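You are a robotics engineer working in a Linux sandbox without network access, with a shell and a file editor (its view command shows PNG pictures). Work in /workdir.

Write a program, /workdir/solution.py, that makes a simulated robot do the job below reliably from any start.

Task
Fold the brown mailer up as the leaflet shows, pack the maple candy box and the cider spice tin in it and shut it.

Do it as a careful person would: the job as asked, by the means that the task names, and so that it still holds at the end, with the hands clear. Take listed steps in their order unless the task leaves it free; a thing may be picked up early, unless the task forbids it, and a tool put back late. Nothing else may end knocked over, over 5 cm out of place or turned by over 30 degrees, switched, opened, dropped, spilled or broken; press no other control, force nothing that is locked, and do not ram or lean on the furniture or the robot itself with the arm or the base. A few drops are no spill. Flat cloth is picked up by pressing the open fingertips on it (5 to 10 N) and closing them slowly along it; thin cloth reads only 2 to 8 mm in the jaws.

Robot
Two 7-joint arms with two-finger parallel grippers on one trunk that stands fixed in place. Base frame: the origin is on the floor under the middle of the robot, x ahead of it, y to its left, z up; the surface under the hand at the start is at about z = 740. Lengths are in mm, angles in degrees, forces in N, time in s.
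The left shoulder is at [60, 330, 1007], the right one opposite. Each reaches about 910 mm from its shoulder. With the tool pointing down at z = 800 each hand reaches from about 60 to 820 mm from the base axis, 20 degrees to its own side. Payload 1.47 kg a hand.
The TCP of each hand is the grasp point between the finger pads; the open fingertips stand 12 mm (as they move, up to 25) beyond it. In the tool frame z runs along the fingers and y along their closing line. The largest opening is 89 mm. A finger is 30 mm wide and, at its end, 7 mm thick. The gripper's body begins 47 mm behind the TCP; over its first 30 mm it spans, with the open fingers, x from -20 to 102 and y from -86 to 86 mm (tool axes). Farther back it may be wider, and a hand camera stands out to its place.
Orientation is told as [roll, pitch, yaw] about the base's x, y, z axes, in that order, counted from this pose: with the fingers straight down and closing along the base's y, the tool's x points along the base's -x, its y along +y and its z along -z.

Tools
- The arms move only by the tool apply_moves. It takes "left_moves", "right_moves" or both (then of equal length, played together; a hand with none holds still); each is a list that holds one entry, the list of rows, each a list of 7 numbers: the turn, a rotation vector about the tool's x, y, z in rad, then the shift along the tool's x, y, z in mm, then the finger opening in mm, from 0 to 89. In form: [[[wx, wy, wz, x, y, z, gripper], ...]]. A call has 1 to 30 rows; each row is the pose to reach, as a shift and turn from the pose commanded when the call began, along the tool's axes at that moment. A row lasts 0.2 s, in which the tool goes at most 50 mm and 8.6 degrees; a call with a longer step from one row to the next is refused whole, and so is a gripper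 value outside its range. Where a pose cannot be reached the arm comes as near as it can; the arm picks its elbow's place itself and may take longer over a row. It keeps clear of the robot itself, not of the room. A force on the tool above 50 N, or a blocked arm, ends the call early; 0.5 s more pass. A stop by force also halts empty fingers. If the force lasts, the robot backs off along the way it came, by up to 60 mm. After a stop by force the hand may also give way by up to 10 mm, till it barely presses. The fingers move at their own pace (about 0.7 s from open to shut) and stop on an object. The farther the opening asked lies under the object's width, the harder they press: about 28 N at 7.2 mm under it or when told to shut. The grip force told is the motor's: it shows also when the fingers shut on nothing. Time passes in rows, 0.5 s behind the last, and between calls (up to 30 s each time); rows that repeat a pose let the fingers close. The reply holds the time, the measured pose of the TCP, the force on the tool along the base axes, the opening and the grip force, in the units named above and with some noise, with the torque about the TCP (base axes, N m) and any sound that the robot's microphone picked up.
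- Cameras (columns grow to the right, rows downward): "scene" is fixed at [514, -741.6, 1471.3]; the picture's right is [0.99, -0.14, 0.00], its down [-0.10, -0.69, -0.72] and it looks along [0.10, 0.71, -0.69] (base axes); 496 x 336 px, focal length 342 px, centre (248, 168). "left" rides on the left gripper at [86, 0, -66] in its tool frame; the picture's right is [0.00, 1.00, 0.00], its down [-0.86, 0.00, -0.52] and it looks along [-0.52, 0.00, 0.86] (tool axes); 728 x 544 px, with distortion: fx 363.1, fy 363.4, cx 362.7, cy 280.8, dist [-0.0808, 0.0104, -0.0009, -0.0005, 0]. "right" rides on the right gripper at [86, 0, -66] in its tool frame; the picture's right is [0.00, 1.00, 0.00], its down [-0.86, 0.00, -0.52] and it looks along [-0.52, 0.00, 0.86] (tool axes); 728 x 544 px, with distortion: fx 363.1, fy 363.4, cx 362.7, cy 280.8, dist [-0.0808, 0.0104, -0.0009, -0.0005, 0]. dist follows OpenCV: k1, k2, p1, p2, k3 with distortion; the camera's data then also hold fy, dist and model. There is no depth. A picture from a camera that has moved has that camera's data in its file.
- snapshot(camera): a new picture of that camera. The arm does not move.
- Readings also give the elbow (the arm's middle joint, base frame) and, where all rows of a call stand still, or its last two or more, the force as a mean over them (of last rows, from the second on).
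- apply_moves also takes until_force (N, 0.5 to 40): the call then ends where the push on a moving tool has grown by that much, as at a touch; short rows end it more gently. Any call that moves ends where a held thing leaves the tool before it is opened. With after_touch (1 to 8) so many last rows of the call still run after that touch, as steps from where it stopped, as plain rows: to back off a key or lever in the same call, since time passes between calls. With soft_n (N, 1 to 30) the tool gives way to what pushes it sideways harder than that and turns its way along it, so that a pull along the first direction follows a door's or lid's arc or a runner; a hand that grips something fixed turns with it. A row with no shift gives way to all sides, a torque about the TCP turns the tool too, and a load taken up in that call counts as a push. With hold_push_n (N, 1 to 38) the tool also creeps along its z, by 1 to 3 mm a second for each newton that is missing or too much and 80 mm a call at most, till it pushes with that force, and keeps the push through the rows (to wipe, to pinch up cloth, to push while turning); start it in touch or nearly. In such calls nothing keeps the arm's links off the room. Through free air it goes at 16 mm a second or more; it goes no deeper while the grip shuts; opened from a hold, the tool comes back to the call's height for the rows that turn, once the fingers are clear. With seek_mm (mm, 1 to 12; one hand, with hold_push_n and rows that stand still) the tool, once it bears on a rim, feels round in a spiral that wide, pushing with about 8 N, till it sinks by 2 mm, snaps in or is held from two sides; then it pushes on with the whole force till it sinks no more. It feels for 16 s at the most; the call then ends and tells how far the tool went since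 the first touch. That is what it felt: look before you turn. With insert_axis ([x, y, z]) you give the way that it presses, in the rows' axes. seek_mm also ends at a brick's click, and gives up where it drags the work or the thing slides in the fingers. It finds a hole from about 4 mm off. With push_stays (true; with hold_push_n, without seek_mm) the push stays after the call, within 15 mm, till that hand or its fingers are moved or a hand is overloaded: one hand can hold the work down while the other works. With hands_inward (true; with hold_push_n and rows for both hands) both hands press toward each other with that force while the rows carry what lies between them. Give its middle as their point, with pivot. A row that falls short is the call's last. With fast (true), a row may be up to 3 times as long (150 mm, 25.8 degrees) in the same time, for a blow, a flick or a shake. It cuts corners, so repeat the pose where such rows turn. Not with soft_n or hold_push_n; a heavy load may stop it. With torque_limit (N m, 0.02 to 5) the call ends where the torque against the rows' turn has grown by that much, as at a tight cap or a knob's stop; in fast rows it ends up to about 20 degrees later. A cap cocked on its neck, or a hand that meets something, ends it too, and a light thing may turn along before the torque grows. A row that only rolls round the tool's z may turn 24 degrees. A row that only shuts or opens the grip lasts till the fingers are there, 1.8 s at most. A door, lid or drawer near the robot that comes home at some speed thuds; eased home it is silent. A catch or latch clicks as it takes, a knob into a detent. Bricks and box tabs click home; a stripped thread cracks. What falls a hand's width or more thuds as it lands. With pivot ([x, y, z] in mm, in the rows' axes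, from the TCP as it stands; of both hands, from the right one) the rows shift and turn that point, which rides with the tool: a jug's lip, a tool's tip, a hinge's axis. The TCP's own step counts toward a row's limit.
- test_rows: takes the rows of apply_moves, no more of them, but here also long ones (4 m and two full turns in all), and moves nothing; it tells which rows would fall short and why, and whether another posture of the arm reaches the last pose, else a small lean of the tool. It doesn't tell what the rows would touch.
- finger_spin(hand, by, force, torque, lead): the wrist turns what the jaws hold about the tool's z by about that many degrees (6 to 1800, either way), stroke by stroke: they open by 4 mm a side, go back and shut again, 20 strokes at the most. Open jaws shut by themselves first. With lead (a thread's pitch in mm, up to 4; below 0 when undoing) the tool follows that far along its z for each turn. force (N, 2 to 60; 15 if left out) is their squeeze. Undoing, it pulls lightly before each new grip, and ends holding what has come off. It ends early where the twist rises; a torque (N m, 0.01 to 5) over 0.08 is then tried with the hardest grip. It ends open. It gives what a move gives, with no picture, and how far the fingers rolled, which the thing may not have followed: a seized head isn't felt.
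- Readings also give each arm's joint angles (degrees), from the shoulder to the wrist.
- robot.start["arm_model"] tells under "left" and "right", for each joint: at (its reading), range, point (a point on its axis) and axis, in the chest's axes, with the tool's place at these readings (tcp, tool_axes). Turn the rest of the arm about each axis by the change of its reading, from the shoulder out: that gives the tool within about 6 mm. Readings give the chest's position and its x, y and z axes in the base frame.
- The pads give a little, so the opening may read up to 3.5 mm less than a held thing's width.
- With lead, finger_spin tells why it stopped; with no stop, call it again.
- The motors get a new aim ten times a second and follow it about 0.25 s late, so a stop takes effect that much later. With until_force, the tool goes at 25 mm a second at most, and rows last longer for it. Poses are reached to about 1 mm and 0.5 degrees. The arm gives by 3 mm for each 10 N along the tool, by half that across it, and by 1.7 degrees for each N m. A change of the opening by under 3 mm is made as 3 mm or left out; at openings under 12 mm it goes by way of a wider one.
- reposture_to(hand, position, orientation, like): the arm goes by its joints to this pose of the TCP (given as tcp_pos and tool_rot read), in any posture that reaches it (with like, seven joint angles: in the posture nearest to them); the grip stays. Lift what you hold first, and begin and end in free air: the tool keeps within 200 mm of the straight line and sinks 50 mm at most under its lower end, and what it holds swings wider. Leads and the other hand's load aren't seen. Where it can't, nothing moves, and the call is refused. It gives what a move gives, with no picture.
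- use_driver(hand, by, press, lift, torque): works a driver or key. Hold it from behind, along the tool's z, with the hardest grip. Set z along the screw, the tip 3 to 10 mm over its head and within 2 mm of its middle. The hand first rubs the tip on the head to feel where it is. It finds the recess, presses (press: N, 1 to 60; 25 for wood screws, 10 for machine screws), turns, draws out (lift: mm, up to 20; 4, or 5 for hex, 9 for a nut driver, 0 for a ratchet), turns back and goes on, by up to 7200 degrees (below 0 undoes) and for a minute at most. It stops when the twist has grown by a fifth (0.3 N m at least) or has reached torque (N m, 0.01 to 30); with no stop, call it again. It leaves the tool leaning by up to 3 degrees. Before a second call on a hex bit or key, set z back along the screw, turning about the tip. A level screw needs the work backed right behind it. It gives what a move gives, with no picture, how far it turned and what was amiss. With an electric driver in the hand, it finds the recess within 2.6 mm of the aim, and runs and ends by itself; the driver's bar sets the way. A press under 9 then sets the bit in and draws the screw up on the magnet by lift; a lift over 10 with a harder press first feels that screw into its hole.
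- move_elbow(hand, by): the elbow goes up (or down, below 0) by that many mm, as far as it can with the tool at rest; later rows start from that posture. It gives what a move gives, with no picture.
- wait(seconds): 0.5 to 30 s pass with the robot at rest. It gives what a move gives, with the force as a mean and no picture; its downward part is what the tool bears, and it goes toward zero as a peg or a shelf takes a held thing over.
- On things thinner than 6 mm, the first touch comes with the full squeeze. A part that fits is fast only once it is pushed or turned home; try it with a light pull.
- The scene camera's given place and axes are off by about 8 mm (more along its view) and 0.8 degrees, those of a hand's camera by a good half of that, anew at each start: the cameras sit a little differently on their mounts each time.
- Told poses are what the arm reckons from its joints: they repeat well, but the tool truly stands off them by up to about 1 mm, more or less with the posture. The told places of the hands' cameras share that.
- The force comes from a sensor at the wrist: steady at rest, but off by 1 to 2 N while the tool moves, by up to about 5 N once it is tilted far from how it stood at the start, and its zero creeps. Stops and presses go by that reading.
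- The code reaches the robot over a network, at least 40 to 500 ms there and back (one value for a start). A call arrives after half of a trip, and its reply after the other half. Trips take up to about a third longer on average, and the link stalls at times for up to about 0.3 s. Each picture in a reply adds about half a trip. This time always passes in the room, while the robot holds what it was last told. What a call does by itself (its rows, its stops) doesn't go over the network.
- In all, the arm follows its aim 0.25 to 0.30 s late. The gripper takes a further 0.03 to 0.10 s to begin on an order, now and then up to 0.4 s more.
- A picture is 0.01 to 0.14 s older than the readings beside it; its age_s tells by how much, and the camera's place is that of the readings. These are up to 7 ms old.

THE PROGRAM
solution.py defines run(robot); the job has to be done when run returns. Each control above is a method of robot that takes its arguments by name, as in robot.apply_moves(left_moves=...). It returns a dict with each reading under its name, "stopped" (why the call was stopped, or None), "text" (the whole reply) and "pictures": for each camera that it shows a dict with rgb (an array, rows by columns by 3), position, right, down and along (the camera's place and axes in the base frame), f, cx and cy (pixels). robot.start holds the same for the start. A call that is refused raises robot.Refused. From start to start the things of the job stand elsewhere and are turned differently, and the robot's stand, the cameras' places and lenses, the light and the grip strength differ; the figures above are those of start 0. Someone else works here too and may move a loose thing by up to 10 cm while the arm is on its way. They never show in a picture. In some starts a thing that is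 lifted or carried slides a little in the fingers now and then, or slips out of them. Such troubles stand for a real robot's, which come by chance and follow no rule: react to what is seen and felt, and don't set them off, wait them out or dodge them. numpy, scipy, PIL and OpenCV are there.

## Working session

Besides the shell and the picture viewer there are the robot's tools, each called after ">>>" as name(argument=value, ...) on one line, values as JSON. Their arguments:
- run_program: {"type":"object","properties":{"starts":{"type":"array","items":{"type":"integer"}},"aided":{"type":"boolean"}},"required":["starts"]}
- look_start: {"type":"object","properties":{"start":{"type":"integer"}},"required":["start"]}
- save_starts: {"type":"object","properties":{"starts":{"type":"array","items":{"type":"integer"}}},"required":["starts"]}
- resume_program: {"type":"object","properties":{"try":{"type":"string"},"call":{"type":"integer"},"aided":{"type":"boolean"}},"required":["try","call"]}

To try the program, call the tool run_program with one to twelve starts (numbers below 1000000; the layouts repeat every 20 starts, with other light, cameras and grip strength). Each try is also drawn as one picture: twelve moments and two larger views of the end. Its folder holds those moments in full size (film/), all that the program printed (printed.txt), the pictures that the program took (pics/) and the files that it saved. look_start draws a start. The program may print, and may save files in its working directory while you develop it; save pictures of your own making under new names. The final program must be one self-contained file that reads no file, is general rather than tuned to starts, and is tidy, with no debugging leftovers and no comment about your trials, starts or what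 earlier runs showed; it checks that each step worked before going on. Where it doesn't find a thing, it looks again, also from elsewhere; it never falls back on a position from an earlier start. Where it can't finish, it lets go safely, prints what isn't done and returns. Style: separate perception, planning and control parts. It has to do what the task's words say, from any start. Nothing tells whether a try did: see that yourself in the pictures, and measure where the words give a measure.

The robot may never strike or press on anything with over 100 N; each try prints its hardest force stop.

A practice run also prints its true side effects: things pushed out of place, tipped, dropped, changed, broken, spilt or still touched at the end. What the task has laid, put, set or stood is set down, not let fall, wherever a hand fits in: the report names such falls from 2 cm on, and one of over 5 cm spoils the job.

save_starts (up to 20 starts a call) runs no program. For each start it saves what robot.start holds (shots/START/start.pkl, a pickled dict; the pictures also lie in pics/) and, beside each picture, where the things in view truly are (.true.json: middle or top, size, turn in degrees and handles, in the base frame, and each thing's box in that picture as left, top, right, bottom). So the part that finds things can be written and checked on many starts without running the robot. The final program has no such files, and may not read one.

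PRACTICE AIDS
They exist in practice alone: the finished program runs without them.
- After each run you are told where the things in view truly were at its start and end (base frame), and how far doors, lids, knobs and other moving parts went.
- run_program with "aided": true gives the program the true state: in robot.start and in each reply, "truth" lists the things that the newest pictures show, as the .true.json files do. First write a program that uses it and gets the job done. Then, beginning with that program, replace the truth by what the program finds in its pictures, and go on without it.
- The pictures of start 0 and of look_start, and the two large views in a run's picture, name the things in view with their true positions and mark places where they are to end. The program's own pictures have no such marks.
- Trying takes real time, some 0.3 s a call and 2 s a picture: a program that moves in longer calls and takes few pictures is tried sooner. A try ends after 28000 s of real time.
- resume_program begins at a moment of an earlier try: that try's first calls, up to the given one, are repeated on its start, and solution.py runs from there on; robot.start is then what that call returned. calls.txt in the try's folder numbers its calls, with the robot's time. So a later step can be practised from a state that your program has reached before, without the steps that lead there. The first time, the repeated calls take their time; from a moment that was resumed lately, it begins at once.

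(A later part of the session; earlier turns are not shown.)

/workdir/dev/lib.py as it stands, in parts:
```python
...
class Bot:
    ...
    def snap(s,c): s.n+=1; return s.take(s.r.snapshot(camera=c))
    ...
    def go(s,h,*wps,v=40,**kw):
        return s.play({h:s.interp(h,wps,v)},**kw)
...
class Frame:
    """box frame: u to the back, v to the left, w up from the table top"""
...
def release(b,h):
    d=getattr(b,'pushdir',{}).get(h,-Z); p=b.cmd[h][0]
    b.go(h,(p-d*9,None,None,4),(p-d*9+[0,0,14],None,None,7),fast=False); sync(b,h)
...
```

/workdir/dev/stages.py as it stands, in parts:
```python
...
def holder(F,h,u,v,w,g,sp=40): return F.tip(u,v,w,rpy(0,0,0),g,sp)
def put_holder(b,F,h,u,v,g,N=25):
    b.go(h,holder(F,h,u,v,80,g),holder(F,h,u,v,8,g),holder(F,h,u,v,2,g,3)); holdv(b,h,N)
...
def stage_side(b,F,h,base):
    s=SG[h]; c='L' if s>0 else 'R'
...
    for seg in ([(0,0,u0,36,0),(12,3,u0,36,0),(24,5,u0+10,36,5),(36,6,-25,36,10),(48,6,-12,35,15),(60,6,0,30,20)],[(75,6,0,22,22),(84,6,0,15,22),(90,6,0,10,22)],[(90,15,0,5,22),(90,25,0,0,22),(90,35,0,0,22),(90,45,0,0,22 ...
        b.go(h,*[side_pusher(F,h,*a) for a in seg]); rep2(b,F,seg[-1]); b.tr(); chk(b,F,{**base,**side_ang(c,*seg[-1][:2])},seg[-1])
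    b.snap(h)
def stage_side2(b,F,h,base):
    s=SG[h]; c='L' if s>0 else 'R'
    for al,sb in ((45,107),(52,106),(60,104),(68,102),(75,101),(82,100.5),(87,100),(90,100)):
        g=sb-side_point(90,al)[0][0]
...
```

```bash
cd /workdir && cat dev/stages.py && cat dev/all.py && cat runs/022_start0/calls.txt | tail -40
```

```text
from lib import *
EDGE=440
def stage_slide(b,F0,F1,su=(1,1)):
    H=(('left',1),('right',-1)); Rs={h:rpy(0,0,s*90) for h,s in H}
    def at(F,k,out,w,sp=40):
        h,s=H[k]; return F.tip(su[k]*(55.5+7+out),s*(145+15+1+out),w,Rs[h],0,sp)
    for k,(h,s) in enumerate(H): repost(b,h,at(F0,k,12,170))
    b.go2([at(F0,0,12,10)],[at(F0,1,12,10)])
    w=[]
    for k,(h,s) in enumerate(H):
        b.go(h,at(F0,k,12,-6,5),until_force=4); w.append(F0.where(b,h)[2]); rep(b,F0,h,'table')
    w=[x-1.5 for x in w]
    n=int(max(np.linalg.norm(F1.C-F0.C)/12,abs(F1.yaw-F0.yaw)/3))+1
    Fs=[Frame(*(F0.C+(F1.C-F0.C)*i/n)[:2],F0.yaw+(F1.yaw-F0.yaw)*i/n) for i in range(n+1)]
    b.go2(*[[at(F0,k,12,w[k])]+[at(F,k,0,w[k],20) for F in Fs] for k in (0,1)]); rep2(b,F1,'slid')
    b.go2(*[[at(F1,k,6,w[k]),at(F1,k,6,120)] for k in (0,1)])
def aim(yaw,slope,x=(0,0,1)):
    """tool pointing along azimuth yaw (0=+u, 90=+v), slope degrees below level"""
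    return tool((cd(yaw)*cd(slope),sd(yaw)*cd(slope),-sd(slope)),x)
TIP=np.array([(x,y,z) for x in(-15,15) for y,z in((-7,0),(7,0),(-12,-6),(12,-6))],float)
def against(F,c,n,R,sp=None):
    """closed finger whose extreme tip corner along n stands at c (box frame)"""
    Q=TIP@R.T; k=(Q@n).max(); Q=Q[Q@n>k-1.5].mean(0)
    return F.tip(*(V(*c)-Q),R,0,sp)
def back_pusher(F,phi,rho,yaw,slope,v=-70,sp=None):
    n=V(-sd(phi),0,cd(phi)); c=V(54+rho*cd(phi),v,1.5+rho*sd(phi))-1.5*n
    a=max(phi,90); return against(F,c,n,aim(yaw,slope,(sd(a),0,-cd(a))),sp)
RH=rot(Y,-42)@rpy(0,0,0)
def lean_holder(F,u,w,v=25,sp=40): return F.tip(u+15*cd(42),v,w+15*sd(42),RH,89,sp)
def stage_back(b,F):
    ue=F.inv(V(EDGE,F.C[1],740))[0]; print('edge u',ue)
    p=back_pusher(F,15,190,90,25,-170)
    repost(b,'right',(p[0]+[-60,-30,150],p[1]))
    repost(b,'left',lean_holder(F,-100,130))
    b.go2([lean_holder(F,-100,90),lean_holder(F,-100,8)],[(p[0]+[0,0,60],None,0),p])
    dz=(100+ue)*math.tan(math.radians(14))
    b.go('left',lean_holder(F,-100,3,sp=5),lean_holder(F,-98,3-dz,sp=3)); b.tr('seesaw'); b.snap('right')
    b.go('right',back_pusher(F,15,190,90,25,-66,30)); rep2(b,F,'under')
def stage_back2(b,F):
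    b.go('left',lean_holder(F,-100,5,sp=5),lean_holder(F,-100,30),lean_holder(F,-16,30),lean_holder(F,-16,6,sp=10),lean_holder(F,-16,2,sp=3))
    holdv(b,'left',25); rep2(b,F,'hold'); b.tr()
    for seg in ([(22,190,91,22),(30,190,93,18),(40,190,95,15),(50,190,97,15),(60,190,100,15),(70,190,103,15),(80,190,106,15),(88,190,108,15)],[(88,120,108,17),(90,70,108,20),(92,46,108,23),(105,46,106,24),(120,46,106,27),(130,46,106,30)],[(141,46,106,32)]):
        b.go('right',*[back_pusher(F,*a,sp=25) for a in seg]); rep2(b,F,seg[-1]); b.tr()
        chk(b,F,dict(BW=seg[-1][0],LID=min(0,118-seg[-1][0])),seg[-1][0])
    b.take(b.r.wait(seconds=10)); b.tr()
    b.go('right',*[back_pusher(F,a,r,108,s) for a,r,s in ((120,48,27),(100,50,22),(80,54,21),(60,64,21))],back_pusher(F,55,75,108,21,-170)); b.tr('free')
SG={'left':1,'right':-1}; OT={'left':'right','right':'left'}
def holder(F,h,u,v,w,g,sp=40): return F.tip(u,v,w,rpy(0,0,0),g,sp)
def put_holder(b,F,h,u,v,g,N=25):
    b.go(h,holder(F,h,u,v,80,g),holder(F,h,u,v,8,g),holder(F,h,u,v,2,g,3)); holdv(b,h,N)
RF=rot(Y,-35)@rpy(0,0,0)
def front_pusher(F,phi,rho=46,v=55,sp=20):
    n=V(sd(phi),0,cd(phi)); return against(F,V(-54-rho*cd(phi),v,1.5+rho*sd(phi))-1.5*n,n,RF,sp)
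def stage_front(b,F):
    release(b,'left'); b.go('left',lean_holder(F,-60,60),against(F,(-125,55,30),Z,RF))
    p=back_pusher(F,55,75,108,17,-170); b.go('right',(p[0]+[0,-20,110],None,None))
    repost(b,'right',holder(F,'right',0,-120,170,80))
    b.go('right',holder(F,'right',20,-40,100,80)); put_holder(b,F,'right',20,-40,80); chk(b,F,dict(BW=79,LID=-9),'hold')
    b.go('left',against(F,(-122,55,-22),Z,RF),against(F,(-100,55,-22),Z,RF))
    for seg in ((0,15,30,45,60,75,90,105,120,130),(141,)):
        b.go('left',*[front_pusher(F,a) for a in seg]); rep2(b,F,seg[-1]); b.tr(); chk(b,F,dict(BW=79,LID=-9,FW=seg[-1]),seg[-1])
    b.take(b.r.wait(seconds=10)); b.tr()
    b.go('left',*[front_pusher(F,a,48) for a in (120,100,80,60)]); b.tr('free')
import model
def ear_pusher(F,h,back,phi,e,r=36,hh=36,out=0,sp=20):
    s=SG[h]; k=('L' if s>0 else 'R')+('BE' if back else 'FE'); R,t=model.poses({'BW':phi,'FW':phi,k:e})[k]
    c=R@V((54+hh)*(1 if back else -1),s*(95+r),-out)+t
    RE=aim(-s*90,27,(1,0,0)); n=R[:,2]*[1,1,0]; Q=TIP@RE.T; k=(Q@n).max(); Q=Q[Q@n>k-1.5].mean(0); Q[2]=0
    return F.tip(*(c-Q),RE,0,sp)
def stage_ears(b,F,h,emax=158,T=6):
    s=SG[h]; c='L' if s>0 else 'R'; RE=aim(-s*90,27,(1,0,0))
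    for back in (1,0):
        phi=A(b,'BW' if back else 'FW') if not isfake(b) else 79
        k=c+('BE' if back else 'FE'); base=dict(BW=79,FW=79,LID=-9); base.update({} if back else {c+'BE':90})
        p=ear_pusher(F,h,back,phi,0,out=12); side=F.R@V(0,s,0)
        if back: repost(b,h,(p[0]+side*70+[0,0,130],p[1]))
        else: b.go(h,(p[0]+side*60+[0,0,10],p[1],0))
        b.go(h,(p[0]+side*45+[0,0,10],p[1],0),p); chk(b,F,base,k+'0')
        for seg in ((0,20,40,60,80,100,120,140),(emax,)):
            b.go(h,*[ear_pusher(F,h,back,phi,e) for e in seg]); rep2(b,F,seg[-1]); b.tr(); chk(b,F,{**base,k:seg[-1]},seg[-1])
        b.take(b.r.wait(seconds=T))
        b.go(h,*[ear_pusher(F,h,back,phi,e,r) for e,r in ((140,40),(120,42),(100,42),(80,42),(60,50))],F.tip(0,s*175,45,RE,0)); b.tr('free')

def side_point(th,al,rho=42):
    d=lambda a:V(cd(a),sd(a)); a=th+2*al
    P=V(98,1.5)+59*d(th)+7*d(th+al)+rho*d(a); n=V(-sd(a),cd(a)); return P-1.5*n,n
def side_R(s,roll,pitch): return tool((math.tan(math.radians(pitch)),-s*math.tan(math.radians(roll)),-1),(1,0,0))
def side_pusher(F,h,th,al,u,roll,pitch,g=0,rho=42,sp=20):
    """inner finger of the hand against the inner wall's outer face"""
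    s=SG[h]; (cs,cw),(ns,nw)=side_point(th,al,rho); R=side_R(s,roll,pitch); n=V(0,s*ns,nw)
    T=np.array([(x,s*(g/2+y),z) for x in(-15,15) for y,z in((0,0),(7,0),(12,-6))],float)@R.T
    k=(T@n).max(); Q=T[T@n>k-1.0].mean(0)
    return F.tip(*(V(u,s*cs,cw)-Q),R,g,sp)
def side_ang(c,th,al): return {c+'O':th,c+'T':al,c+'I':al}
def stage_side(b,F,h,base):
    s=SG[h]; c='L' if s>0 else 'R'
    ue=F.inv(V(EDGE,F.p(0,s*215,0)[1],740))[0]; u0=ue-19; R=side_R(s,36,0)
    p=against(F,(u0,s*232,-15),Z,R)
    b.go(h,(p[0]+[0,0,70],p[1],0),p,against(F,(u0,s*211,-15),Z,R))
    for seg in ([(0,0,u0,36,0),(12,3,u0,36,0),(24,5,u0+10,36,5),(36,6,-25,36,10),(48,6,-12,35,15),(60,6,0,30,20)],[(75,6,0,22,22),(84,6,0,15,22),(90,6,0,10,22)],[(90,15,0,5,22),(90,25,0,0,22),(90,35,0,0,22),(90,45,0,0,22)]):
        b.go(h,*[side_pusher(F,h,*a) for a in seg]); rep2(b,F,seg[-1]); b.tr(); chk(b,F,{**base,**side_ang(c,*seg[-1][:2])},seg[-1])
    b.snap(h)
def stage_side2(b,F,h,base):
    s=SG[h]; c='L' if s>0 else 'R'
    for al,sb in ((45,107),(52,106),(60,104),(68,102),(75,101),(82,100.5),(87,100),(90,100)):
        g=sb-side_point(90,al)[0][0]
        b.go(h,side_pusher(F,h,90,al,0,0,22,g,sp=8),(None,None,None)); rep2(b,F,(al,round(g))); b.tr(); chk(b,F,{**base,**side_ang(c,90,al)},al)
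def swap(b,F,h,u,v,g):
    o=OT[h]; s=SG[h]; release(b,o)
    b.go2(*[[(b.cmd[k][0]+[0,0,110],None,None)]+([holder(F,k,-20,-s*230,150,0)] if k==o else []) for k in ('left','right')])
    repost(b,h,holder(F,h,0,s*120,170,g)); b.go(h,holder(F,h,u,v,100,g)); put_holder(b,F,h,u,v,g)
import sys
sys.path.insert(0,'/workdir/dev')
from stages import *
def run(robot):
    b=Bot(robot); F0=true_frame(b); robot.verbose=False
    F=Frame(EDGE+33,-20,0)
    stage_slide(b,F0,F); stage_back(b,F)
    stage_back2(b,F); robot.verbose=True; stage_front(b,F)
    b.go('left',against(F,(-110,120,150),Z,RF))
    stage_ears(b,F,'left')
    swap(b,F,'left',0,35,80)
    stage_ears(b,F,'right')
    base=dict(BW=79,FW=79,LID=-9,LFE=90,RFE=90,LBE=90,RBE=90)
    release(b,'left'); b.go('left',holder(F,'left',8,48,20,0),(None,None,None)); put_holder(b,F,'left',8,48,0)
    stage_side(b,F,'right',base); stage_side2(b,F,'right',base)
26 63.5 s apply_moves
27 64.9 s apply_moves
28 66.2 s apply_moves
29 69.0 s apply_moves
30 69.8 s apply_moves
31 80.4 s wait
32 81.8 s apply_moves
33 84.0 s apply_moves
34 87.3 s reposture_to
35 89.4 s apply_moves
36 91.8 s apply_moves
37 92.6 s apply_moves
38 99.2 s wait
39 101.6 s apply_moves
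40 102.8 s apply_moves
41 105.0 s apply_moves
42 107.5 s apply_moves
43 108.5 s apply_moves
44 115.0 s wait
45 117.3 s apply_moves
46 118.9 s apply_moves
47 121.9 s apply_moves
48 124.9 s reposture_to
49 126.3 s apply_moves
50 127.9 s apply_moves
51 129.3 s apply_moves
52 133.4 s reposture_to
53 135.4 s apply_moves
54 137.9 s apply_moves
55 138.7 s apply_moves
56 145.3 s wait
57 147.5 s apply_moves
58 148.7 s apply_moves
59 150.2 s apply_moves
60 152.8 s apply_moves
61 153.6 s apply_moves
62 160.2 s wait
63 162.4 s apply_moves
64 162.5 s snapshot
65 162.7 s snapshot
```

```bash
cd /workdir && cat dev/model.py dev/fake.py dev/vis.py dev/sheet.py dev/kin.py; ls runs/022_start0 runs/022_start0/pics runs/022_start0/film
```

```text
from lib import *
import cv2
def _m(P,s): return [(u,v*s) for u,v in P]
PAN={'FL':(None,None,None,[(-54,-98),(54,-98),(54,98),(-54,98)]),
 'FW':('FL',(-54,0),(0,1),[(-54,-95),(-113,-95),(-113,95),(-54,95)]),
 'BW':('FL',(54,0),(0,-1),[(54,-95),(113,-95),(113,95),(54,95)]),
 'LID':('BW',(113,0),(0,-1),[(113,-87.5),(217,-87.5),(217,87.5),(113,87.5)]),
 'TF':('LID',(217,0),(0,-1),[(217,-82.5),(252,-82.5),(264,-76),(270,-63),(270,63),(264,76),(252,82.5),(217,82.5)])}
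for c,s in (('L',1),('R',-1)):
    ear=[(57,95),(57,145),(95,145),(110,119),(111,95)]
    PAN[c+'FE']=('FW',(0,95*s),(s,0),_m([(-u,v) for u,v in ear],s))
    PAN[c+'BE']=('BW',(0,95*s),(s,0),_m(ear,s))
    PAN[c+'O']=('FL',(0,98*s),(s,0),_m([(-55.5,98),(55.5,98),(55.5,157),(-55.5,157)],s))
    PAN[c+'T']=(c+'O',(0,157*s),(s,0),_m([(-53,157),(53,157),(53,164),(-53,164)],s))
    PAN[c+'I']=(c+'T',(0,164*s),(s,0),_m([(-51.5,164),(51.5,164),(48.3,221.5),(-48.3,221.5)],s))
    PAN[c+'W']=('LID',(0,87.5*s),(s,0),_m([(115,87.5),(130,112),(152,131),(197,130),(211,88)],s))
def poses(ang):
    T={}
    for k,(par,h,ax,_) in PAN.items():
        if par is None: T[k]=(np.eye(3),np.zeros(3)); continue
        r=rot((*ax,0),ang.get(k,0)); hp=V(*h,1.5); R,t=T[par]
        T[k]=(R@r,t+R@(hp-r@hp))
    return T
def polys(ang):
    T=poses(ang); return {k:np.array([(u,v,1.5) for u,v in PAN[k][3]])@T[k][0].T+T[k][1] for k in PAN}
def dist(P,ang):
    """P in box frame -> {panel:(distance, index)}"""
    T=poses(ang); out={}
    for k in PAN:
        Q=(P-T[k][1])@T[k][0]; poly=np.array(PAN[k][3],float)
        e=np.roll(poly,-1,0)-poly; sg=np.sign((poly[:,0]*np.roll(poly[:,1],-1)-poly[:,1]*np.roll(poly[:,0],-1)).sum())
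        n=np.stack([e[:,1],-e[:,0]],1)*sg; n/=np.linalg.norm(n,axis=1)[:,None]
        d2=np.maximum(0,(Q[:,:2]@n.T-(poly*n).sum(1)).max(1)); d=np.hypot(d2,Q[:,2]-1.5)-1.5
        out[k]=(d.min(),d.argmin())
    return out
def draw(ang,clouds,views=((0,2),(1,2),(1,0)),sc=1.1,size=420):
    ims=[]
    for a,b in views:
        im=np.full((size,size,3),255,np.uint8); c=V(20,0,100)
        px=lambda P:np.stack([size/2+(P[:,a]-c[a])*sc*(-1 if a==1 else 1),size/2-(P[:,b]-c[b])*sc],1).round().astype(np.int32)
        for P,col in zip(clouds,((255,150,150),(150,200,150))):
            for x,y in px(P): cv2.circle(im,(int(x),int(y)),1,col,-1)
        for k,P in polys(ang).items(): cv2.polylines(im,[px(P)],True,(0,60,160),1)
        ims.append(im)
    return np.hstack(ims)
"""dry-run robot: IK along the rows, joint ranges, hand-hand / table clearance"""
import sys,pickle,json,importlib.util
sys.path.insert(0,'/workdir/dev')
from lib import *
from kin import Arm
import model,cv2
from scipy.spatial import cKDTree
def boxpts(x,y,z,s=9):
    g=np.meshgrid(*[np.linspace(a,b,max(2,int((b-a)/s)+1)) for a,b in (x,y,z)],indexing='ij')
    P=np.stack([a.ravel() for a in g],1); lo=P.min(0); hi=P.max(0)
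    return P[((P==lo)|(P==hi)).any(1)]
_c={}
def hand_pts(g):
    g=int(round(g/4)*4)
    if g in _c: return _c[g]
    L=reach_of(g); parts={}
    for s in (-1,1):
        m=V(1,s,1)
        parts['pad%d'%s]=boxpts((-15,15),(g/2,g/2+7),(L-41,L),5)*m
        parts['bar%d'%s]=boxpts((-9,9),(g/2+7,g/2+12),(L-41,L-6),5)*m
        parts['knuckle%d'%s]=np.vstack([boxpts((-17,17),(g/2+2,g/2+18),(L-54,L-41)),boxpts((-12,12),(g/2+10,g/2+30),(L-66,L-54)),boxpts((-8,8),(g/2+20,g/2+41),(L-90,L-62))])*m
    parts['body']=boxpts((-30,30),(-42,42),(-150,-50)); parts['box']=boxpts((-57,-30),(-20,20),(-130,-88))
    parts['cam']=boxpts((68,104),(-16,16),(-92,-56)); parts['stalk']=np.linspace((86,0,-80),(35,0,-150),10)
    a=np.linspace(0,2*np.pi,24); parts['wrist']=np.array([(42*np.cos(t),42*np.sin(t),z) for t in a for z in range(-290,-149,14)])
    N=np.concatenate([[k]*len(v) for k,v in parts.items()]); _c[g]=(np.vstack(list(parts.values())),N); return _c[g]
class Fake:
    class Refused(Exception): pass
    def __init__(s,i,edge=440,verbose=True):
        d=pickle.load(open(f'/workdir/shots/{i}/start.pkl','rb')); s.edge=edge; s.verbose=verbose
        T={}
        for c in ['scene','left','right']:
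            for t in json.load(open(f'/workdir/shots/{i}/pics/000_{c}.true.json'))['things']: T[t['name']]=t
        s.truth=list(T.values()); d['truth']=s.truth; s.start=d; s.t=0; s.n=0; s.fake=True
        s.arm={h:Arm(d,h) for h in ('left','right')}; s.q={h:s.arm[h].q0.copy() for h in s.arm}
        s.pose={h:s.arm[h].fk(s.q[h])[:2] for h in s.arm}; s.g={h:89 for h in s.arm}; s.tag=''; s.floor=743
    def reply(s,stopped=None):
        r={'t':s.t,'stopped':stopped,'text':'t: 0','pictures':{},'truth':s.truth}
        for h in s.arm:
            p,R=s.pose[h]; r.update({h+'_tcp_pos':np.round(p,1).tolist(),h+'_tool_rot':np.round(to_rpy(R),2).tolist(),h+'_force':[0,0,0],h+'_ft_torque':[0,0,0],h+'_gripper_width':s.g[h],h+'_grip_force':0,h+'_joint angles':np.round(s.q[h]).tolist()})
        return r
    def cloud(s,h):
        P,N=hand_pts(s.g[h]); p,R=s.pose[h]; return p+P@R.T,N
    def apply_moves(s,left_moves=None,right_moves=None,until_force=None,**kw):
        mv={h:m[0] for h,m in (('left',left_moves),('right',right_moves)) if m}; p0=dict(s.pose); s.n+=1
        n=len(next(iter(mv.values()))); stopped=None; worst={h:(999,0,0,(999,'')) for h in mv}; gap=(999,'')
        assert n<=30
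        for i in range(n):
            for h,m in mv.items():
                r=np.array(m[i]); p,R=p0[h]; p=p+R@r[3:6]; R=R@Rot.from_rotvec(r[:3]).as_matrix()
                assert np.linalg.norm(p-s.pose[h][0])<=50.01 and (ang(R,s.pose[h][1])<=8.6 or (ang(R,s.pose[h][1])<24 and R[:,2]@s.pose[h][1][:,2]>0.99999)),(s.n,i)
                s.pose[h]=(p,R); s.g[h]=r[6]; a=s.arm[h]
                q,ep,er=a.ik(p,R,s.q[h],margin=1); s.q[h]=q
                mg=np.minimum(q-a.lim[:,0],a.lim[:,1]-q); P,N=s.cloud(h)
                k=(P[:,0]>s.edge); low=(P[k,2].min()-740,N[k][P[k,2].argmin()]) if k.any() else (999,'')
                w=worst[h]; worst[h]=((mg.min(),mg.argmin()+1) if mg.min()<w[0] else w[:2])+(max(w[2],ep+er),min(w[3],low))
                if until_force and P[:,2].min()<=s.floor and i>0: stopped='touch'
            (P,N),(Q,M)=s.cloud('left'),s.cloud('right'); dd,j=cKDTree(P).query(Q,distance_upper_bound=120); k=dd.argmin()
            if dd[k]<gap[0]: gap=(dd[k],N[j[k]]+'/'+M[k])
            s.t+=0.2
            if stopped: break
        s.t+=0.75
        if s.verbose: print(f'    #{s.n} t={s.t:.0f} n={n}',*[f"{h[0]}: J{w[1]}m{w[0]:.0f}{' MISS%.0f'%w[2] if w[2]>1 else ''} low{w[3][0]:.0f}{w[3][1]} q{s.q[h].round().astype(int).tolist()}".replace(', ',',') for h,w in worst.items()],f'gap{gap[0]:.0f}{gap[1]}' if gap[0]<70 else '')
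        return s.reply(stopped)
    def check(s,F,ang,tag='',lim=6,pic=False):
        o=[];C=[]
        for h in s.arm:
            P,N=s.cloud(h); P=(P-F.C)@F.R; C.append(P)
            for k,(d,i) in model.dist(P,ang).items():
                if d<lim: o.append(f'{h[0]}.{N[i]}/{k}:{d:.0f}')
        print('      chk',tag,*o)
        if pic:
            s.ims=getattr(s,'ims',[])+[model.draw(ang,C)]; cv2.imwrite('/workdir/pics/a.png',np.vstack(s.ims))
    def reposture_to(s,hand,position,orientation,like=None):
        a=s.arm[hand]; p=V(*position); R=rpy(*orientation); q0=s.q[hand]
        q,ep,er=a.ik(p,R,like if like is not None else q0,it=100); s.q[hand]=q; s.pose[hand]=(p,R); s.n+=1; s.t+=3
        if s.verbose: print(f'    #{s.n} repost {hand} {q.round().astype(int).tolist()} err {ep:.0f}')
        return s.reply()
    def wait(s,seconds): s.t+=seconds+.2; return s.reply()
    def snapshot(s,camera): return {'pictures':{camera:s.start['pictures'][camera]},'text':''}
if __name__=='__main__':
    sp=importlib.util.spec_from_file_location('sol',sys.argv[3] if len(sys.argv)>3 else '/workdir/solution.py'); m=importlib.util.module_from_spec(sp); sp.loader.exec_module(m)
    m.run(Fake(int(sys.argv[1]),float(sys.argv[2]) if len(sys.argv)>2 else 440))
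import numpy as np, json, cv2
def load(path):
    c=json.load(open(path.replace('.png','.json')))
    c={k:(np.array(v,float) if isinstance(v,list) else v) for k,v in c.items()}
    c['rgb']=cv2.imread(path)[:,:,::-1].copy(); return c
def project(c,P):
    d=np.asarray(P,float)-c['position']
    z=d@c['along']; x=d@c['right']/z; y=d@c['down']/z
    if 'dist' in c:
        k1,k2,p1,p2,k3=c['dist']; r2=x*x+y*y; k=1+k1*r2+k2*r2*r2+k3*r2**3
        x,y=x*k+2*p1*x*y+p2*(r2+2*x*x), y*k+p1*(r2+2*y*y)+2*p2*x*y
    return np.stack([c['cx']+c['f']*x, c['cy']+c.get('fy',c['f'])*y],-1)
def ray(c,px):
    px=np.asarray(px,float).reshape(-1,1,2)
    K=np.array([[c['f'],0,c['cx']],[0,c.get('fy',c['f']),c['cy']],[0,0,1]])
    n=cv2.undistortPointsIter(px,K,np.array(c.get('dist',np.zeros(5))),None,None,(3,50,1e-9)).reshape(-1,2)
    return n[:,:1]*c['right']+n[:,1:]*c['down']+c['along']
def ortho(c,O,eu,ev,ur,vr,s):
    u=np.arange(ur[0],ur[1],1/s); v=np.arange(vr[0],vr[1],1/s)
    P=O+u[:,None,None]*eu+v[None,:,None]*ev
    q=project(c,P).astype(np.float32)
    return cv2.remap(c['rgb'],q[...,0],q[...,1],cv2.INTER_CUBIC)
import sys,glob,os
from PIL import Image, ImageDraw
# usage: sheet.py [run|last] cols scale [filter...]  
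run=sys.argv[1]
if run=='last': run=sorted(glob.glob('/workdir/runs/*'))[-1]
else: run=glob.glob('/workdir/runs/'+run+'*')[0]
cols=int(sys.argv[2]); sc=float(sys.argv[3])
fs=[f for f in sorted(glob.glob(run+'/pics/*.png')) if not os.path.basename(f).startswith('000_')]
if len(sys.argv)>4:
    a=sys.argv[4]
    if ':' in a:
        i,j=a.split(':'); fs=fs[int(i) if i else None:int(j) if j else None]
    else: fs=[f for f in fs if any(k in os.path.basename(f) for k in sys.argv[4:])]
w,h=int(728*sc),int(544*sc)
W=Image.new('RGB',(w*cols,h*((len(fs)+cols-1)//cols)))
for k,f in enumerate(fs):
    im=Image.open(f).convert('RGB')
    if 'scene' in f: im=im.resize((w,int(w*336/496)),Image.LANCZOS)
    else: im=im.resize((w,h),Image.LANCZOS)
    ImageDraw.Draw(im).text((4,4),os.path.basename(f)[:-4],fill=(255,255,0))
    W.paste(im,(w*(k%cols),h*(k//cols)))
W.save('/workdir/pics/a.png'); print(run,len(fs),W.size)
import numpy as np, math
from scipy.spatial.transform import Rotation as Rot
def _rod(a,t):
    K=np.array([[0,-a[2],a[1]],[a[2],0,-a[0]],[-a[1],a[0],0]]); return np.eye(3)+math.sin(t)*K+(1-math.cos(t))*K@K
class Arm:
    def __init__(s,start,h):
        m=start['arm_model'][h]; c=np.array(start['chest position'])
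        s.q0=np.array(m['at']); s.lim=np.array(m['range']); s.pt=np.array(m['point'])+c
        s.ax=np.array(m['axis']); s.ax/=np.linalg.norm(s.ax,axis=1)[:,None]
        s.tcp=np.array(m['tcp'])+c; s.R=Rot.from_matrix(np.array(m['tool_axes']).T).as_matrix()
    def fk(s,q):
        R=np.eye(3); t=np.zeros(3); P=[];A=[]
        for i in range(7):
            P.append(R@s.pt[i]+t); A.append(R@s.ax[i])
            r=_rod(s.ax[i],math.radians(q[i]-s.q0[i])); t=t+R@(s.pt[i]-r@s.pt[i]); R=R@r
        return R@s.tcp+t,R@s.R,np.array(P),np.array(A)
    def ik(s,p,R,q,it=60,qref=None,margin=3):
        q=np.array(q,float)
        for k in range(it):
            pp,RR,P,A=s.fk(q)
            e=np.r_[(p-pp)/300,Rot.from_matrix(R@RR.T).as_rotvec()]
            if np.linalg.norm(e)<1e-4 and (qref is None or k>15): break
            J=np.vstack([np.cross(A,pp-P).T/300,A.T])
            Ji=J.T@np.linalg.inv(J@J.T+1e-3*np.eye(6))
            d=Ji@e
            if qref is not None and k<it-15: d+=(np.eye(7)-Ji@J)@np.radians(qref-q)*0.3
            m=np.abs(d).max()
            if m>0.3: d*=0.3/m
            q=np.clip(q+np.degrees(d),s.lim[:,0]+margin,s.lim[:,1]-margin)
        pp,RR,P,A=s.fk(q)
        return q,np.linalg.norm(p-pp),math.degrees(np.linalg.norm(Rot.from_matrix(R@RR.T).as_rotvec()))
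runs/022_start0:
calls.txt
film
film.png
pics
printed.txt
solution.py

runs/022_start0/film:
00_23s.png
01_36s.png
02_56s.png
03_62s.png
04_80s.png
05_93s.png
06_105s.png
07_122s.png
08_138s.png
09_145s.png
10_162s.png
11_163s.png

runs/022_start0/pics:
088_scene.json
088_scene.png
089_right.json
089_right.png
```

View /workdir/start0/pics/000_scene.png

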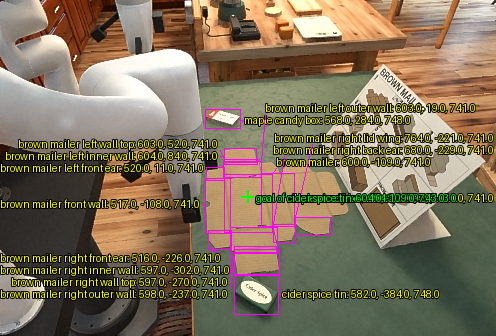

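View /workdir/runs/022_start0/pics/089_right.png

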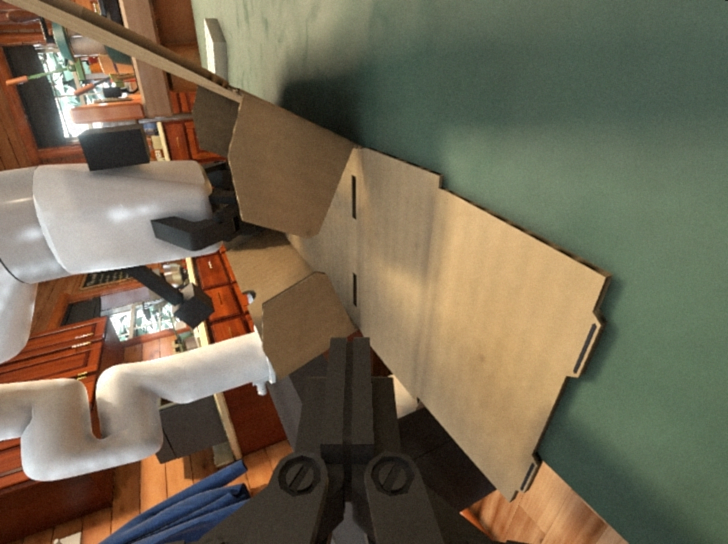

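```bash
cd /workdir && cat > solution.py <<'EOF'
import sys
sys.path.insert(0,'/workdir/dev')
from stages import *
def run(robot):
    b=Bot(robot); b.snap('scene'); b.snap('right'); F=Frame(472,-18,-1.8)
    base=dict(BW=79,FW=79,LID=-9,LFE=90,RFE=90,LBE=90,RBE=90)
    b.grip['left']=80; b.grip['right']=0
    release(b,'left'); b.go('left',holder(F,'left',8,48,20,0),(None,None,None)); put_holder(b,F,'left',8,48,0)
    stage_side(b,F,'right',base); b.snap('scene'); stage_side2(b,F,'right',base); b.snap('right'); b.snap('scene'); b.snap('left')
EOF
python3 dev/fake.py 0 440 dev/all.py | tail -60
```

```text
    #34 t=92 n=1 l: J4m57 low31knuckle-1 q[1,31,11,124,83,57,-60] gap25bar1/knuckle1
      chk 158 l.pad1/LBE:1 r.pad-1/FL:-1 r.box/LID:3
    #35 t=101 n=8 l: J4m50 low34knuckle-1 q[-9,25,4,131,73,66,-64] gap29bar1/knuckle1
    #36 t=102 n=3 l: J4m34 low36knuckle-1 q[-11,15,2,147,73,66,-71] 
    #37 t=104 n=4 l: J4m33 low56cam q[-5,17,8,148,84,61,-73] 
      chk LFE0 r.pad-1/FL:-1 r.box/LID:3
    #38 t=106 n=9 l: J4m35 low33knuckle-1 q[0,24,11,134,87,57,-65] gap37pad1/knuckle1
      chk 140 l.pad1/LFE:1 l.cam/LW:5 r.pad-1/FL:-1 r.box/LID:3
    #39 t=107 n=1 l: J4m45 low31knuckle-1 q[1,24,12,136,89,56,-66] gap39pad1/knuckle1
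      chk 158 l.pad1/LFE:1 l.cam/LW:3 r.pad-1/FL:-1 r.box/LID:3
    #40 t=116 n=8 l: J4m43 low34knuckle-1 q[-9,25,4,131,73,66,-64] gap33pad1/knuckle1
    #41 t=118 n=5 r: J7m28 low5pad-1 q[29,25,3,118,-2,37,-147] 
    #42 t=120 n=8 l: J4m47 low73knuckle-1 q[-9,8,3,134,68,72,-50] r: J7m7 low60pad-1 q[18,-9,-6,136,-1,53,-168] 
    #43 repost left [28, 3, 1, 120, 0, 56, -151] err 0
    #44 t=124 n=3 l: J7m27 low100pad-1 q[33,17,4,115,-2,48,-141] 
    #45 t=126 n=5 l: J7m34 low2pad-1 q[34,28,3,117,-3,35,-141] 
    #46 t=128 n=4 l: J7m34 low2pad-1 q[34,28,3,117,-3,35,-141] 
    #47 repost right [-15, 22, 2, 112, 61, 80, -45] err 0
    #48 t=133 n=7 r: J4m69 low26knuckle1 q[-9,37,7,112,69,66,-56] 
      chk RBE0 l.pad-1/FL:-1
    #49 t=135 n=9 r: J4m52 low28knuckle1 q[-6,28,11,127,78,60,-61] gap28knuckle-1/bar-1
      chk 140 l.pad-1/FL:-1 r.pad-1/RBE:1
    #50 t=136 n=1 r: J4m56 low31knuckle1 q[-5,30,11,125,78,59,-60] gap25knuckle-1/pad-1
      chk 158 l.pad-1/FL:-1 r.pad-1/RBE:1
    #51 t=145 n=8 r: J4m50 low34knuckle1 q[-15,26,4,130,67,69,-64] gap24knuckle-1/bar-1
    #52 t=146 n=3 r: J4m35 low36knuckle1 q[-17,16,1,146,66,69,-71] 
    #53 t=148 n=4 r: J4m34 low56cam q[-12,17,7,147,76,63,-73] 
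      chk RFE0 l.pad-1/FL:-1
    #54 t=150 n=9 r: J4m36 low33knuckle1 q[-6,23,11,136,81,59,-65] gap28knuckle-1/bar-1
      chk 140 l.pad-1/FL:-1 r.pad-1/RFE:1 r.cam/RW:5
    #55 t=151 n=1 r: J4m44 low31knuckle1 q[-6,23,12,137,83,59,-66] gap25knuckle-1/pad-1
      chk 158 l.pad-1/FL:-1 r.pad-1/RFE:1 r.cam/RW:3
    #56 t=160 n=8 r: J4m43 low34knuckle1 q[-15,26,4,130,67,69,-64] gap24knuckle-1/bar-1
    #57 t=162 n=5 l: J7m34 low5pad-1 q[34,26,4,116,-3,38,-141] 
    #58 t=163 n=2 l: J7m32 low20pad-1 q[32,25,3,117,-2,38,-143] 
    #59 t=165 n=6 l: J7m32 low2pad-1 q[32,27,3,117,-3,36,-143] 
    #60 t=166 n=4 l: J7m32 low2pad-1 q[32,27,3,117,-3,36,-143] 
    #61 t=168 n=7 r: J4m35 low8body q[-6,18,4,143,63,40,-60] 
    #62 t=171 n=11 r: J4m33 low23body q[3,-2,12,146,70,24,-43] 
      chk (60, 6, 0, 30, 20) l.pad-1/FL:-1 r.bar-1/RI:0
    #63 t=173 n=4 r: J4m32 low89pad1 q[-1,-3,27,148,0,11,28] 
      chk (90, 6, 0, 10, 22) l.pad-1/FL:-1 r.bar-1/RI:1
    #64 t=174 n=4 r: J4m37 low67pad-1 q[0,10,32,137,-47,23,72] gap19body/body
      chk (90, 45, 0, 0, 22) l.pad-1/FL:-1 r.pad-1/RI:-0
    #65 t=176 n=5 r: J4m41 low65pad-1 q[-3,7,31,140,-46,19,69] gap20body/knuckle-1
      chk 45 l.pad-1/FL:-1 r.pad-1/RI:-0
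    #66 t=177 n=3 r: J4m42 low56pad-1 q[-2,10,30,139,-50,19,73] gap16body/knuckle-1
      chk 52 l.pad-1/FL:-1 r.pad-1/RI:0
    #67 t=179 n=3 r: J4m42 low44pad-1 q[-1,12,28,139,-55,19,77] gap18body/knuckle-1
      chk 60 l.pad-1/FL:-1 r.pad1/RO:4 r.pad1/RT:4 r.pad-1/RI:-0
    #68 t=180 n=3 r: J4m42 low34pad-1 q[0,13,27,138,-59,18,80] gap24body/knuckle-1
      chk 68 l.pad-1/FL:-1 r.pad1/RBE:5 r.pad1/RO:2 r.pad1/RT:2 r.pad-1/RI:-0
    #69 t=181 n=2 r: J4m43 low27pad-1 q[0,14,26,138,-61,17,82] gap34body/knuckle-1
      chk 75 l.pad-1/FL:-1 r.pad1/RFE:5 r.pad1/RBE:5 r.pad1/RO:2 r.pad1/RT:2 r.pad-1/RI:-0
    #70 t=182 n=2 r: J4m42 low22pad-1 q[0,15,25,139,-63,17,83] gap42body/knuckle-1
      chk 82 l.pad-1/FL:-1 r.pad1/RFE:5 r.pad1/RBE:5 r.pad1/RO:2 r.pad1/RT:2 r.pad-1/RI:1
    #71 t=184 n=2 r: J4m42 low19pad-1 q[0,15,24,139,-64,16,84] gap50body/knuckle-1
      chk 87 l.pad-1/FL:-1 r.pad1/RFE:4 r.pad1/RBE:4 r.pad1/RO:1 r.pad1/RT:1 r.pad-1/RI:1
    #72 t=185 n=3 r: J4m40 low13pad-1 q[1,14,23,141,-68,15,88] gap53body/knuckle-1
      chk 90 l.pad-1/FL:-1 r.pad1/RFE:4 r.pad1/RBE:4 r.pad1/RO:1 r.pad-1/RT:1 r.pad-1/RI:1
```

>>> resume_program(try="022_start0", call=63, aided=true)

```text
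start 0: the program ran to its end; ended at 189 s after 24 calls; force stops 0; side effects: gift box is still touched; gift box right side is still touched; gift box right inner is still touched; picture: runs/023_start0/film.png
truly, at the start (base frame, mm): brown mailer middle [600.0, -109.0, 741.0], turned -91.0 degrees; maple candy box middle [568.0, 284.0, 748.0], turned -34.0 degrees; brown mailer inside top [604.0, -109.0, 743.0], turned -91.0 degrees; cider spice tin middle [582.0, -384.0, 748.0], turned -41.0 degrees; brown mailer right front ear middle [516.0, -226.0, 741.0], turned to -0.0 degrees (shut 90.0, open 0.0); brown mailer right inner wall middle [597.0, -302.0, 741.0], turned to 0.0 degrees (shut 90.0, open 0.0); brown mailer right wall top middle [597.0, -270.0, 741.0], turned to 0.0 degrees (shut 90.0, open 0.0); brown mailer right outer wall middle [598.0, -237.0, 741.0], turned to -0.0 degrees (shut 90.0, open 0.0); brown mailer front wall middle [517.0, -108.0, 741.0], turned to 0.0 degrees (shut 90.0, open 0.0); brown mailer right back ear middle [680.0, -229.0, 741.0], turned to 0.0 degrees (shut 90.0, open 0.0); brown mailer back wall middle [684.0, -111.0, 741.0], turned to -0.0 degrees (shut 90.0, open 0.0); brown mailer left front ear middle [520.0, 11.0, 741.0], turned to -0.0 degrees (shut 90.0, open 0.0); brown mailer right lid wing middle [764.0, -221.0, 741.0], turned to 0.0 degrees (shut 90.0, open 0.0); brown mailer left inner wall middle [604.0, 84.0, 741.0], turned to 0.0 degrees (shut 90.0, open 0.0); brown mailer left wall top middle [603.0, 52.0, 741.0], turned to 0.0 degrees (shut 90.0, open 0.0); brown mailer left outer wall middle [603.0, 19.0, 741.0], turned to -0.0 degrees (shut 90.0, open 0.0)
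truly, at the end (base frame, mm): brown mailer middle [466.0, -16.0, 741.0], turned -92.0 degrees; maple candy box middle [568.0, 284.0, 748.0], turned -34.0 degrees; brown mailer inside top [470.0, -16.0, 743.0], turned -92.0 degrees; cider spice tin middle [582.0, -384.0, 748.0], turned -41.0 degrees; brown mailer right wall top middle [463.0, -113.0, 803.0], turned to 33.5 degrees (shut 90.0, open 0.0); brown mailer right inner wall middle [463.0, -94.0, 783.0], turned to 111.1 degrees (shut 90.0, open 0.0); brown mailer right outer wall middle [463.0, -115.0, 771.0], turned to 89.2 degrees (shut 90.0, open 0.0); brown mailer right back ear middle [508.0, -113.0, 777.0], turned to 89.2 degrees (shut 90.0, open 0.0); brown mailer right front ear middle [420.0, -110.0, 776.0], turned to 89.1 degrees (shut 90.0, open 0.0); brown mailer left back ear middle [515.0, 78.0, 777.0], turned to 87.0 degrees (shut 90.0, open 0.0); brown mailer back wall middle [533.0, -19.0, 768.0], turned to 63.8 degrees (shut 90.0, open 0.0); brown mailer left front ear middle [427.0, 81.0, 776.0], turned to 88.2 degrees (shut 90.0, open 0.0); brown mailer left outer wall middle [471.0, 112.0, 742.0], turned to 0.0 degrees (shut 90.0, open 0.0); brown mailer front wall middle [401.0, -14.0, 769.0], turned to 67.9 degrees (shut 90.0, open 0.0); brown mailer right lid wing middle [566.0, -129.0, 842.0], turned to 0.0 degrees (shut 90.0, open 0.0); brown mailer lid middle [570.0, -20.0, 841.0], turned to -0.5 degrees (shut 90.0, open 0.0)
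truly, parts that move: brown mailer right front ear turns from 90 (shut) to 0 (open) degrees: -0 at the start, -0 to 158.7 on the way, 89.1 at the end; brown mailer right inner wall turns from 90 (shut) to 0 (open) degrees: 0 at the start, 0 to 111.1 on the way, 111.1 at the end; brown mailer right wall top turns from 90 (shut) to 0 (open) degrees: 0 at the start, 0 to 67.5 on the way, 33.5 at the end; brown mailer right outer wall turns from 90 (shut) to 0 (open) degrees: -0 at the start, -0 to 98.2 on the way, 89.2 at the end; brown mailer front wall turns from 90 (shut) to 0 (open) degrees: 0 at the start, 0 to 79.1 on the way, 67.9 at the end; brown mailer right back ear turns from 90 (shut) to 0 (open) degrees: 0 at the start, 0 to 154.7 on the way, 89.2 at the end; brown mailer back wall turns from 90 (shut) to 0 (open) degrees: -0 at the start, -0 to 74.1 on the way, 63.8 at the end; brown mailer left front ear turns from 90 (shut) to 0 (open) degrees: -0 at the start, -0 to 151.8 on the way, 88.2 at the end
  NOTE 3 ['stopped in row 5 (left hand): the held thing left the tool']
[9] (60, 6, 0, 30, 20) l[ 8.4 47.1  3.9] F[ 0.1 -0.5 23.7] r[  16.1 -154.4   92.1] F[-0.1 -0.6 -0.3] [467.0, -15.0, 741.0] -92.0 0
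[9]  FW=70 BW=64 LFE=88 RFE=93 LBE=87 RBE=90 RO=58 RT=7 RI=7
[10] (90, 6, 0, 10, 22) l[ 8.4 47.2  3.9] F[ 0.3 -0.4 23.7] r[  15.5 -101.2  106.9] F[-0.6 -0.   0.5] [467.0, -15.0, 741.0] -92.0 0
[10]  FW=70 BW=64 LFE=88 RFE=93 LBE=87 RBE=90 RO=89 RT=6 RI=6
[11] (90, 45, 0, 0, 22) l[ 8.4 47.2  3.9] F[ 0.4 -0.2 23.9] r[ 14.3 -54.6  73.9] F[ 0.5 -0.2  3. ] [467.0, -15.0, 741.0] -92.0 0
[11]  FW=69 BW=64 LFE=88 RFE=118 LBE=87 RBE=114 RO=98 RT=60 RI=14
[14] (45, 56) l[ 8.3 47.1  3.9] F[ 0.2  0.1 23.6] r[ 13.8 -81.9  73.9] F[-0.9  1.2  2.9] [467.0, -15.0, 741.0] -92.0 0
[14]  FW=67 BW=64 LFE=88 RFE=108 LBE=87 RBE=106 RO=93 RT=68 RI=14
[15] (52, 55) l[ 8.3 47.1  3.9] F[ 0.1  0.1 23.8] r[ 14.2 -78.8  63.4] F[-0.7  0.1  3.4] [467.0, -15.0, 741.0] -92.0 0
[15]  FW=68 BW=64 LFE=88 RFE=111 LBE=87 RBE=108 RO=95 RT=63 RI=33
[16] (60, 49) l[ 8.3 47.1  3.9] F[ 0.2 -0.1 23.6] r[ 14.5 -75.9  55.1] F[-1.3  2.4  9.2] [467.0, -15.0, 741.0] -92.0 0
[16]  FW=68 BW=64 LFE=88 RFE=112 LBE=87 RBE=109 RO=98 RT=44 RI=64
[17] (68, 41) l[ 8.3 47.1  3.9] F[ 0.1 -0.1 23.8] r[ 13.6 -81.   40.7] F[-0.3  0.9  2. ] [467.0, -15.0, 741.0] -92.0 0
[17]  FW=68 BW=64 LFE=88 RFE=89 LBE=87 RBE=90 RO=89 RT=39 RI=99
[18] (75, 32) l[ 8.3 47.1  3.9] F[ 0.3 -0.1 23.4] r[ 13.9 -81.8  37.8] F[-1.7  2.9 10. ] [467.0, -15.0, 741.0] -92.0 0
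[18]  FW=68 BW=64 LFE=88 RFE=89 LBE=87 RBE=89 RO=89 RT=38 RI=104
[19] (82, 22) l[ 8.4 47.1  3.9] F[ 0.4  0.  23.5] r[ 14.  -82.4  36.5] F[-5.   4.4 17.5] [467.0, -15.0, 741.0] -92.0 0
[19]  FW=68 BW=64 LFE=88 RFE=89 LBE=87 RBE=89 RO=89 RT=35 RI=109
[20] (87, 15) l[ 8.4 47.1  3.9] F[ 0.1 -0.2 23.7] r[ 14.2 -82.5  36.3] F[-4.9  8.4 19.2] [467.0, -15.0, 741.0] -92.0 0
[20]  FW=68 BW=64 LFE=88 RFE=89 LBE=87 RBE=89 RO=89 RT=34 RI=110
  SHORT right [11.6  9.8 17.9] 3.0 [-4.2, 13.2, 30.3, 139.6, -68.9, 16.3, 91.7]
[21] (90, 11) l[ 7.9 46.3  4. ] F[-0.2 -1.4 24. ] r[ 12.1 -83.8  36.8] F[11.9 12.9 23.8] [466.0, -16.0, 741.0] -92.0 0
[21]  FW=68 BW=64 LFE=88 RFE=89 LBE=87 RBE=89 RO=89 RT=34 RI=111
```

```bash
cd /workdir && python3 dev/sheet.py last 2 0.9 && ls runs/023_start0/pics && cat runs/023_start0/calls.txt | tail -26
```

```text
/workdir/runs/023_start0 7 (1310, 1956)
090_scene.json
090_scene.png
091_right.json
091_right.png
102_right.json
102_right.png
103_scene.json
103_scene.png
113_right.json
113_right.png
114_scene.json
114_scene.png
115_left.json
115_left.png
62 160.2 s wait
63 162.4 s apply_moves
64 162.5 s snapshot
65 162.7 s snapshot
66 164.2 s apply_moves
67 165.1 s apply_moves
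68 166.1 s apply_moves
69 167.9 s apply_moves
70 169.3 s apply_moves
71 171.4 s apply_moves
72 174.2 s apply_moves
73 175.8 s apply_moves
74 177.2 s apply_moves
75 177.3 s snapshot
76 177.4 s snapshot
77 179.1 s apply_moves
78 180.3 s apply_moves
79 181.6 s apply_moves
80 183.4 s apply_moves
81 184.4 s apply_moves
82 186.0 s apply_moves
83 187.0 s apply_moves
84 188.2 s apply_moves
85 188.3 s snapshot
86 188.4 s snapshot
87 188.6 s snapshot
```

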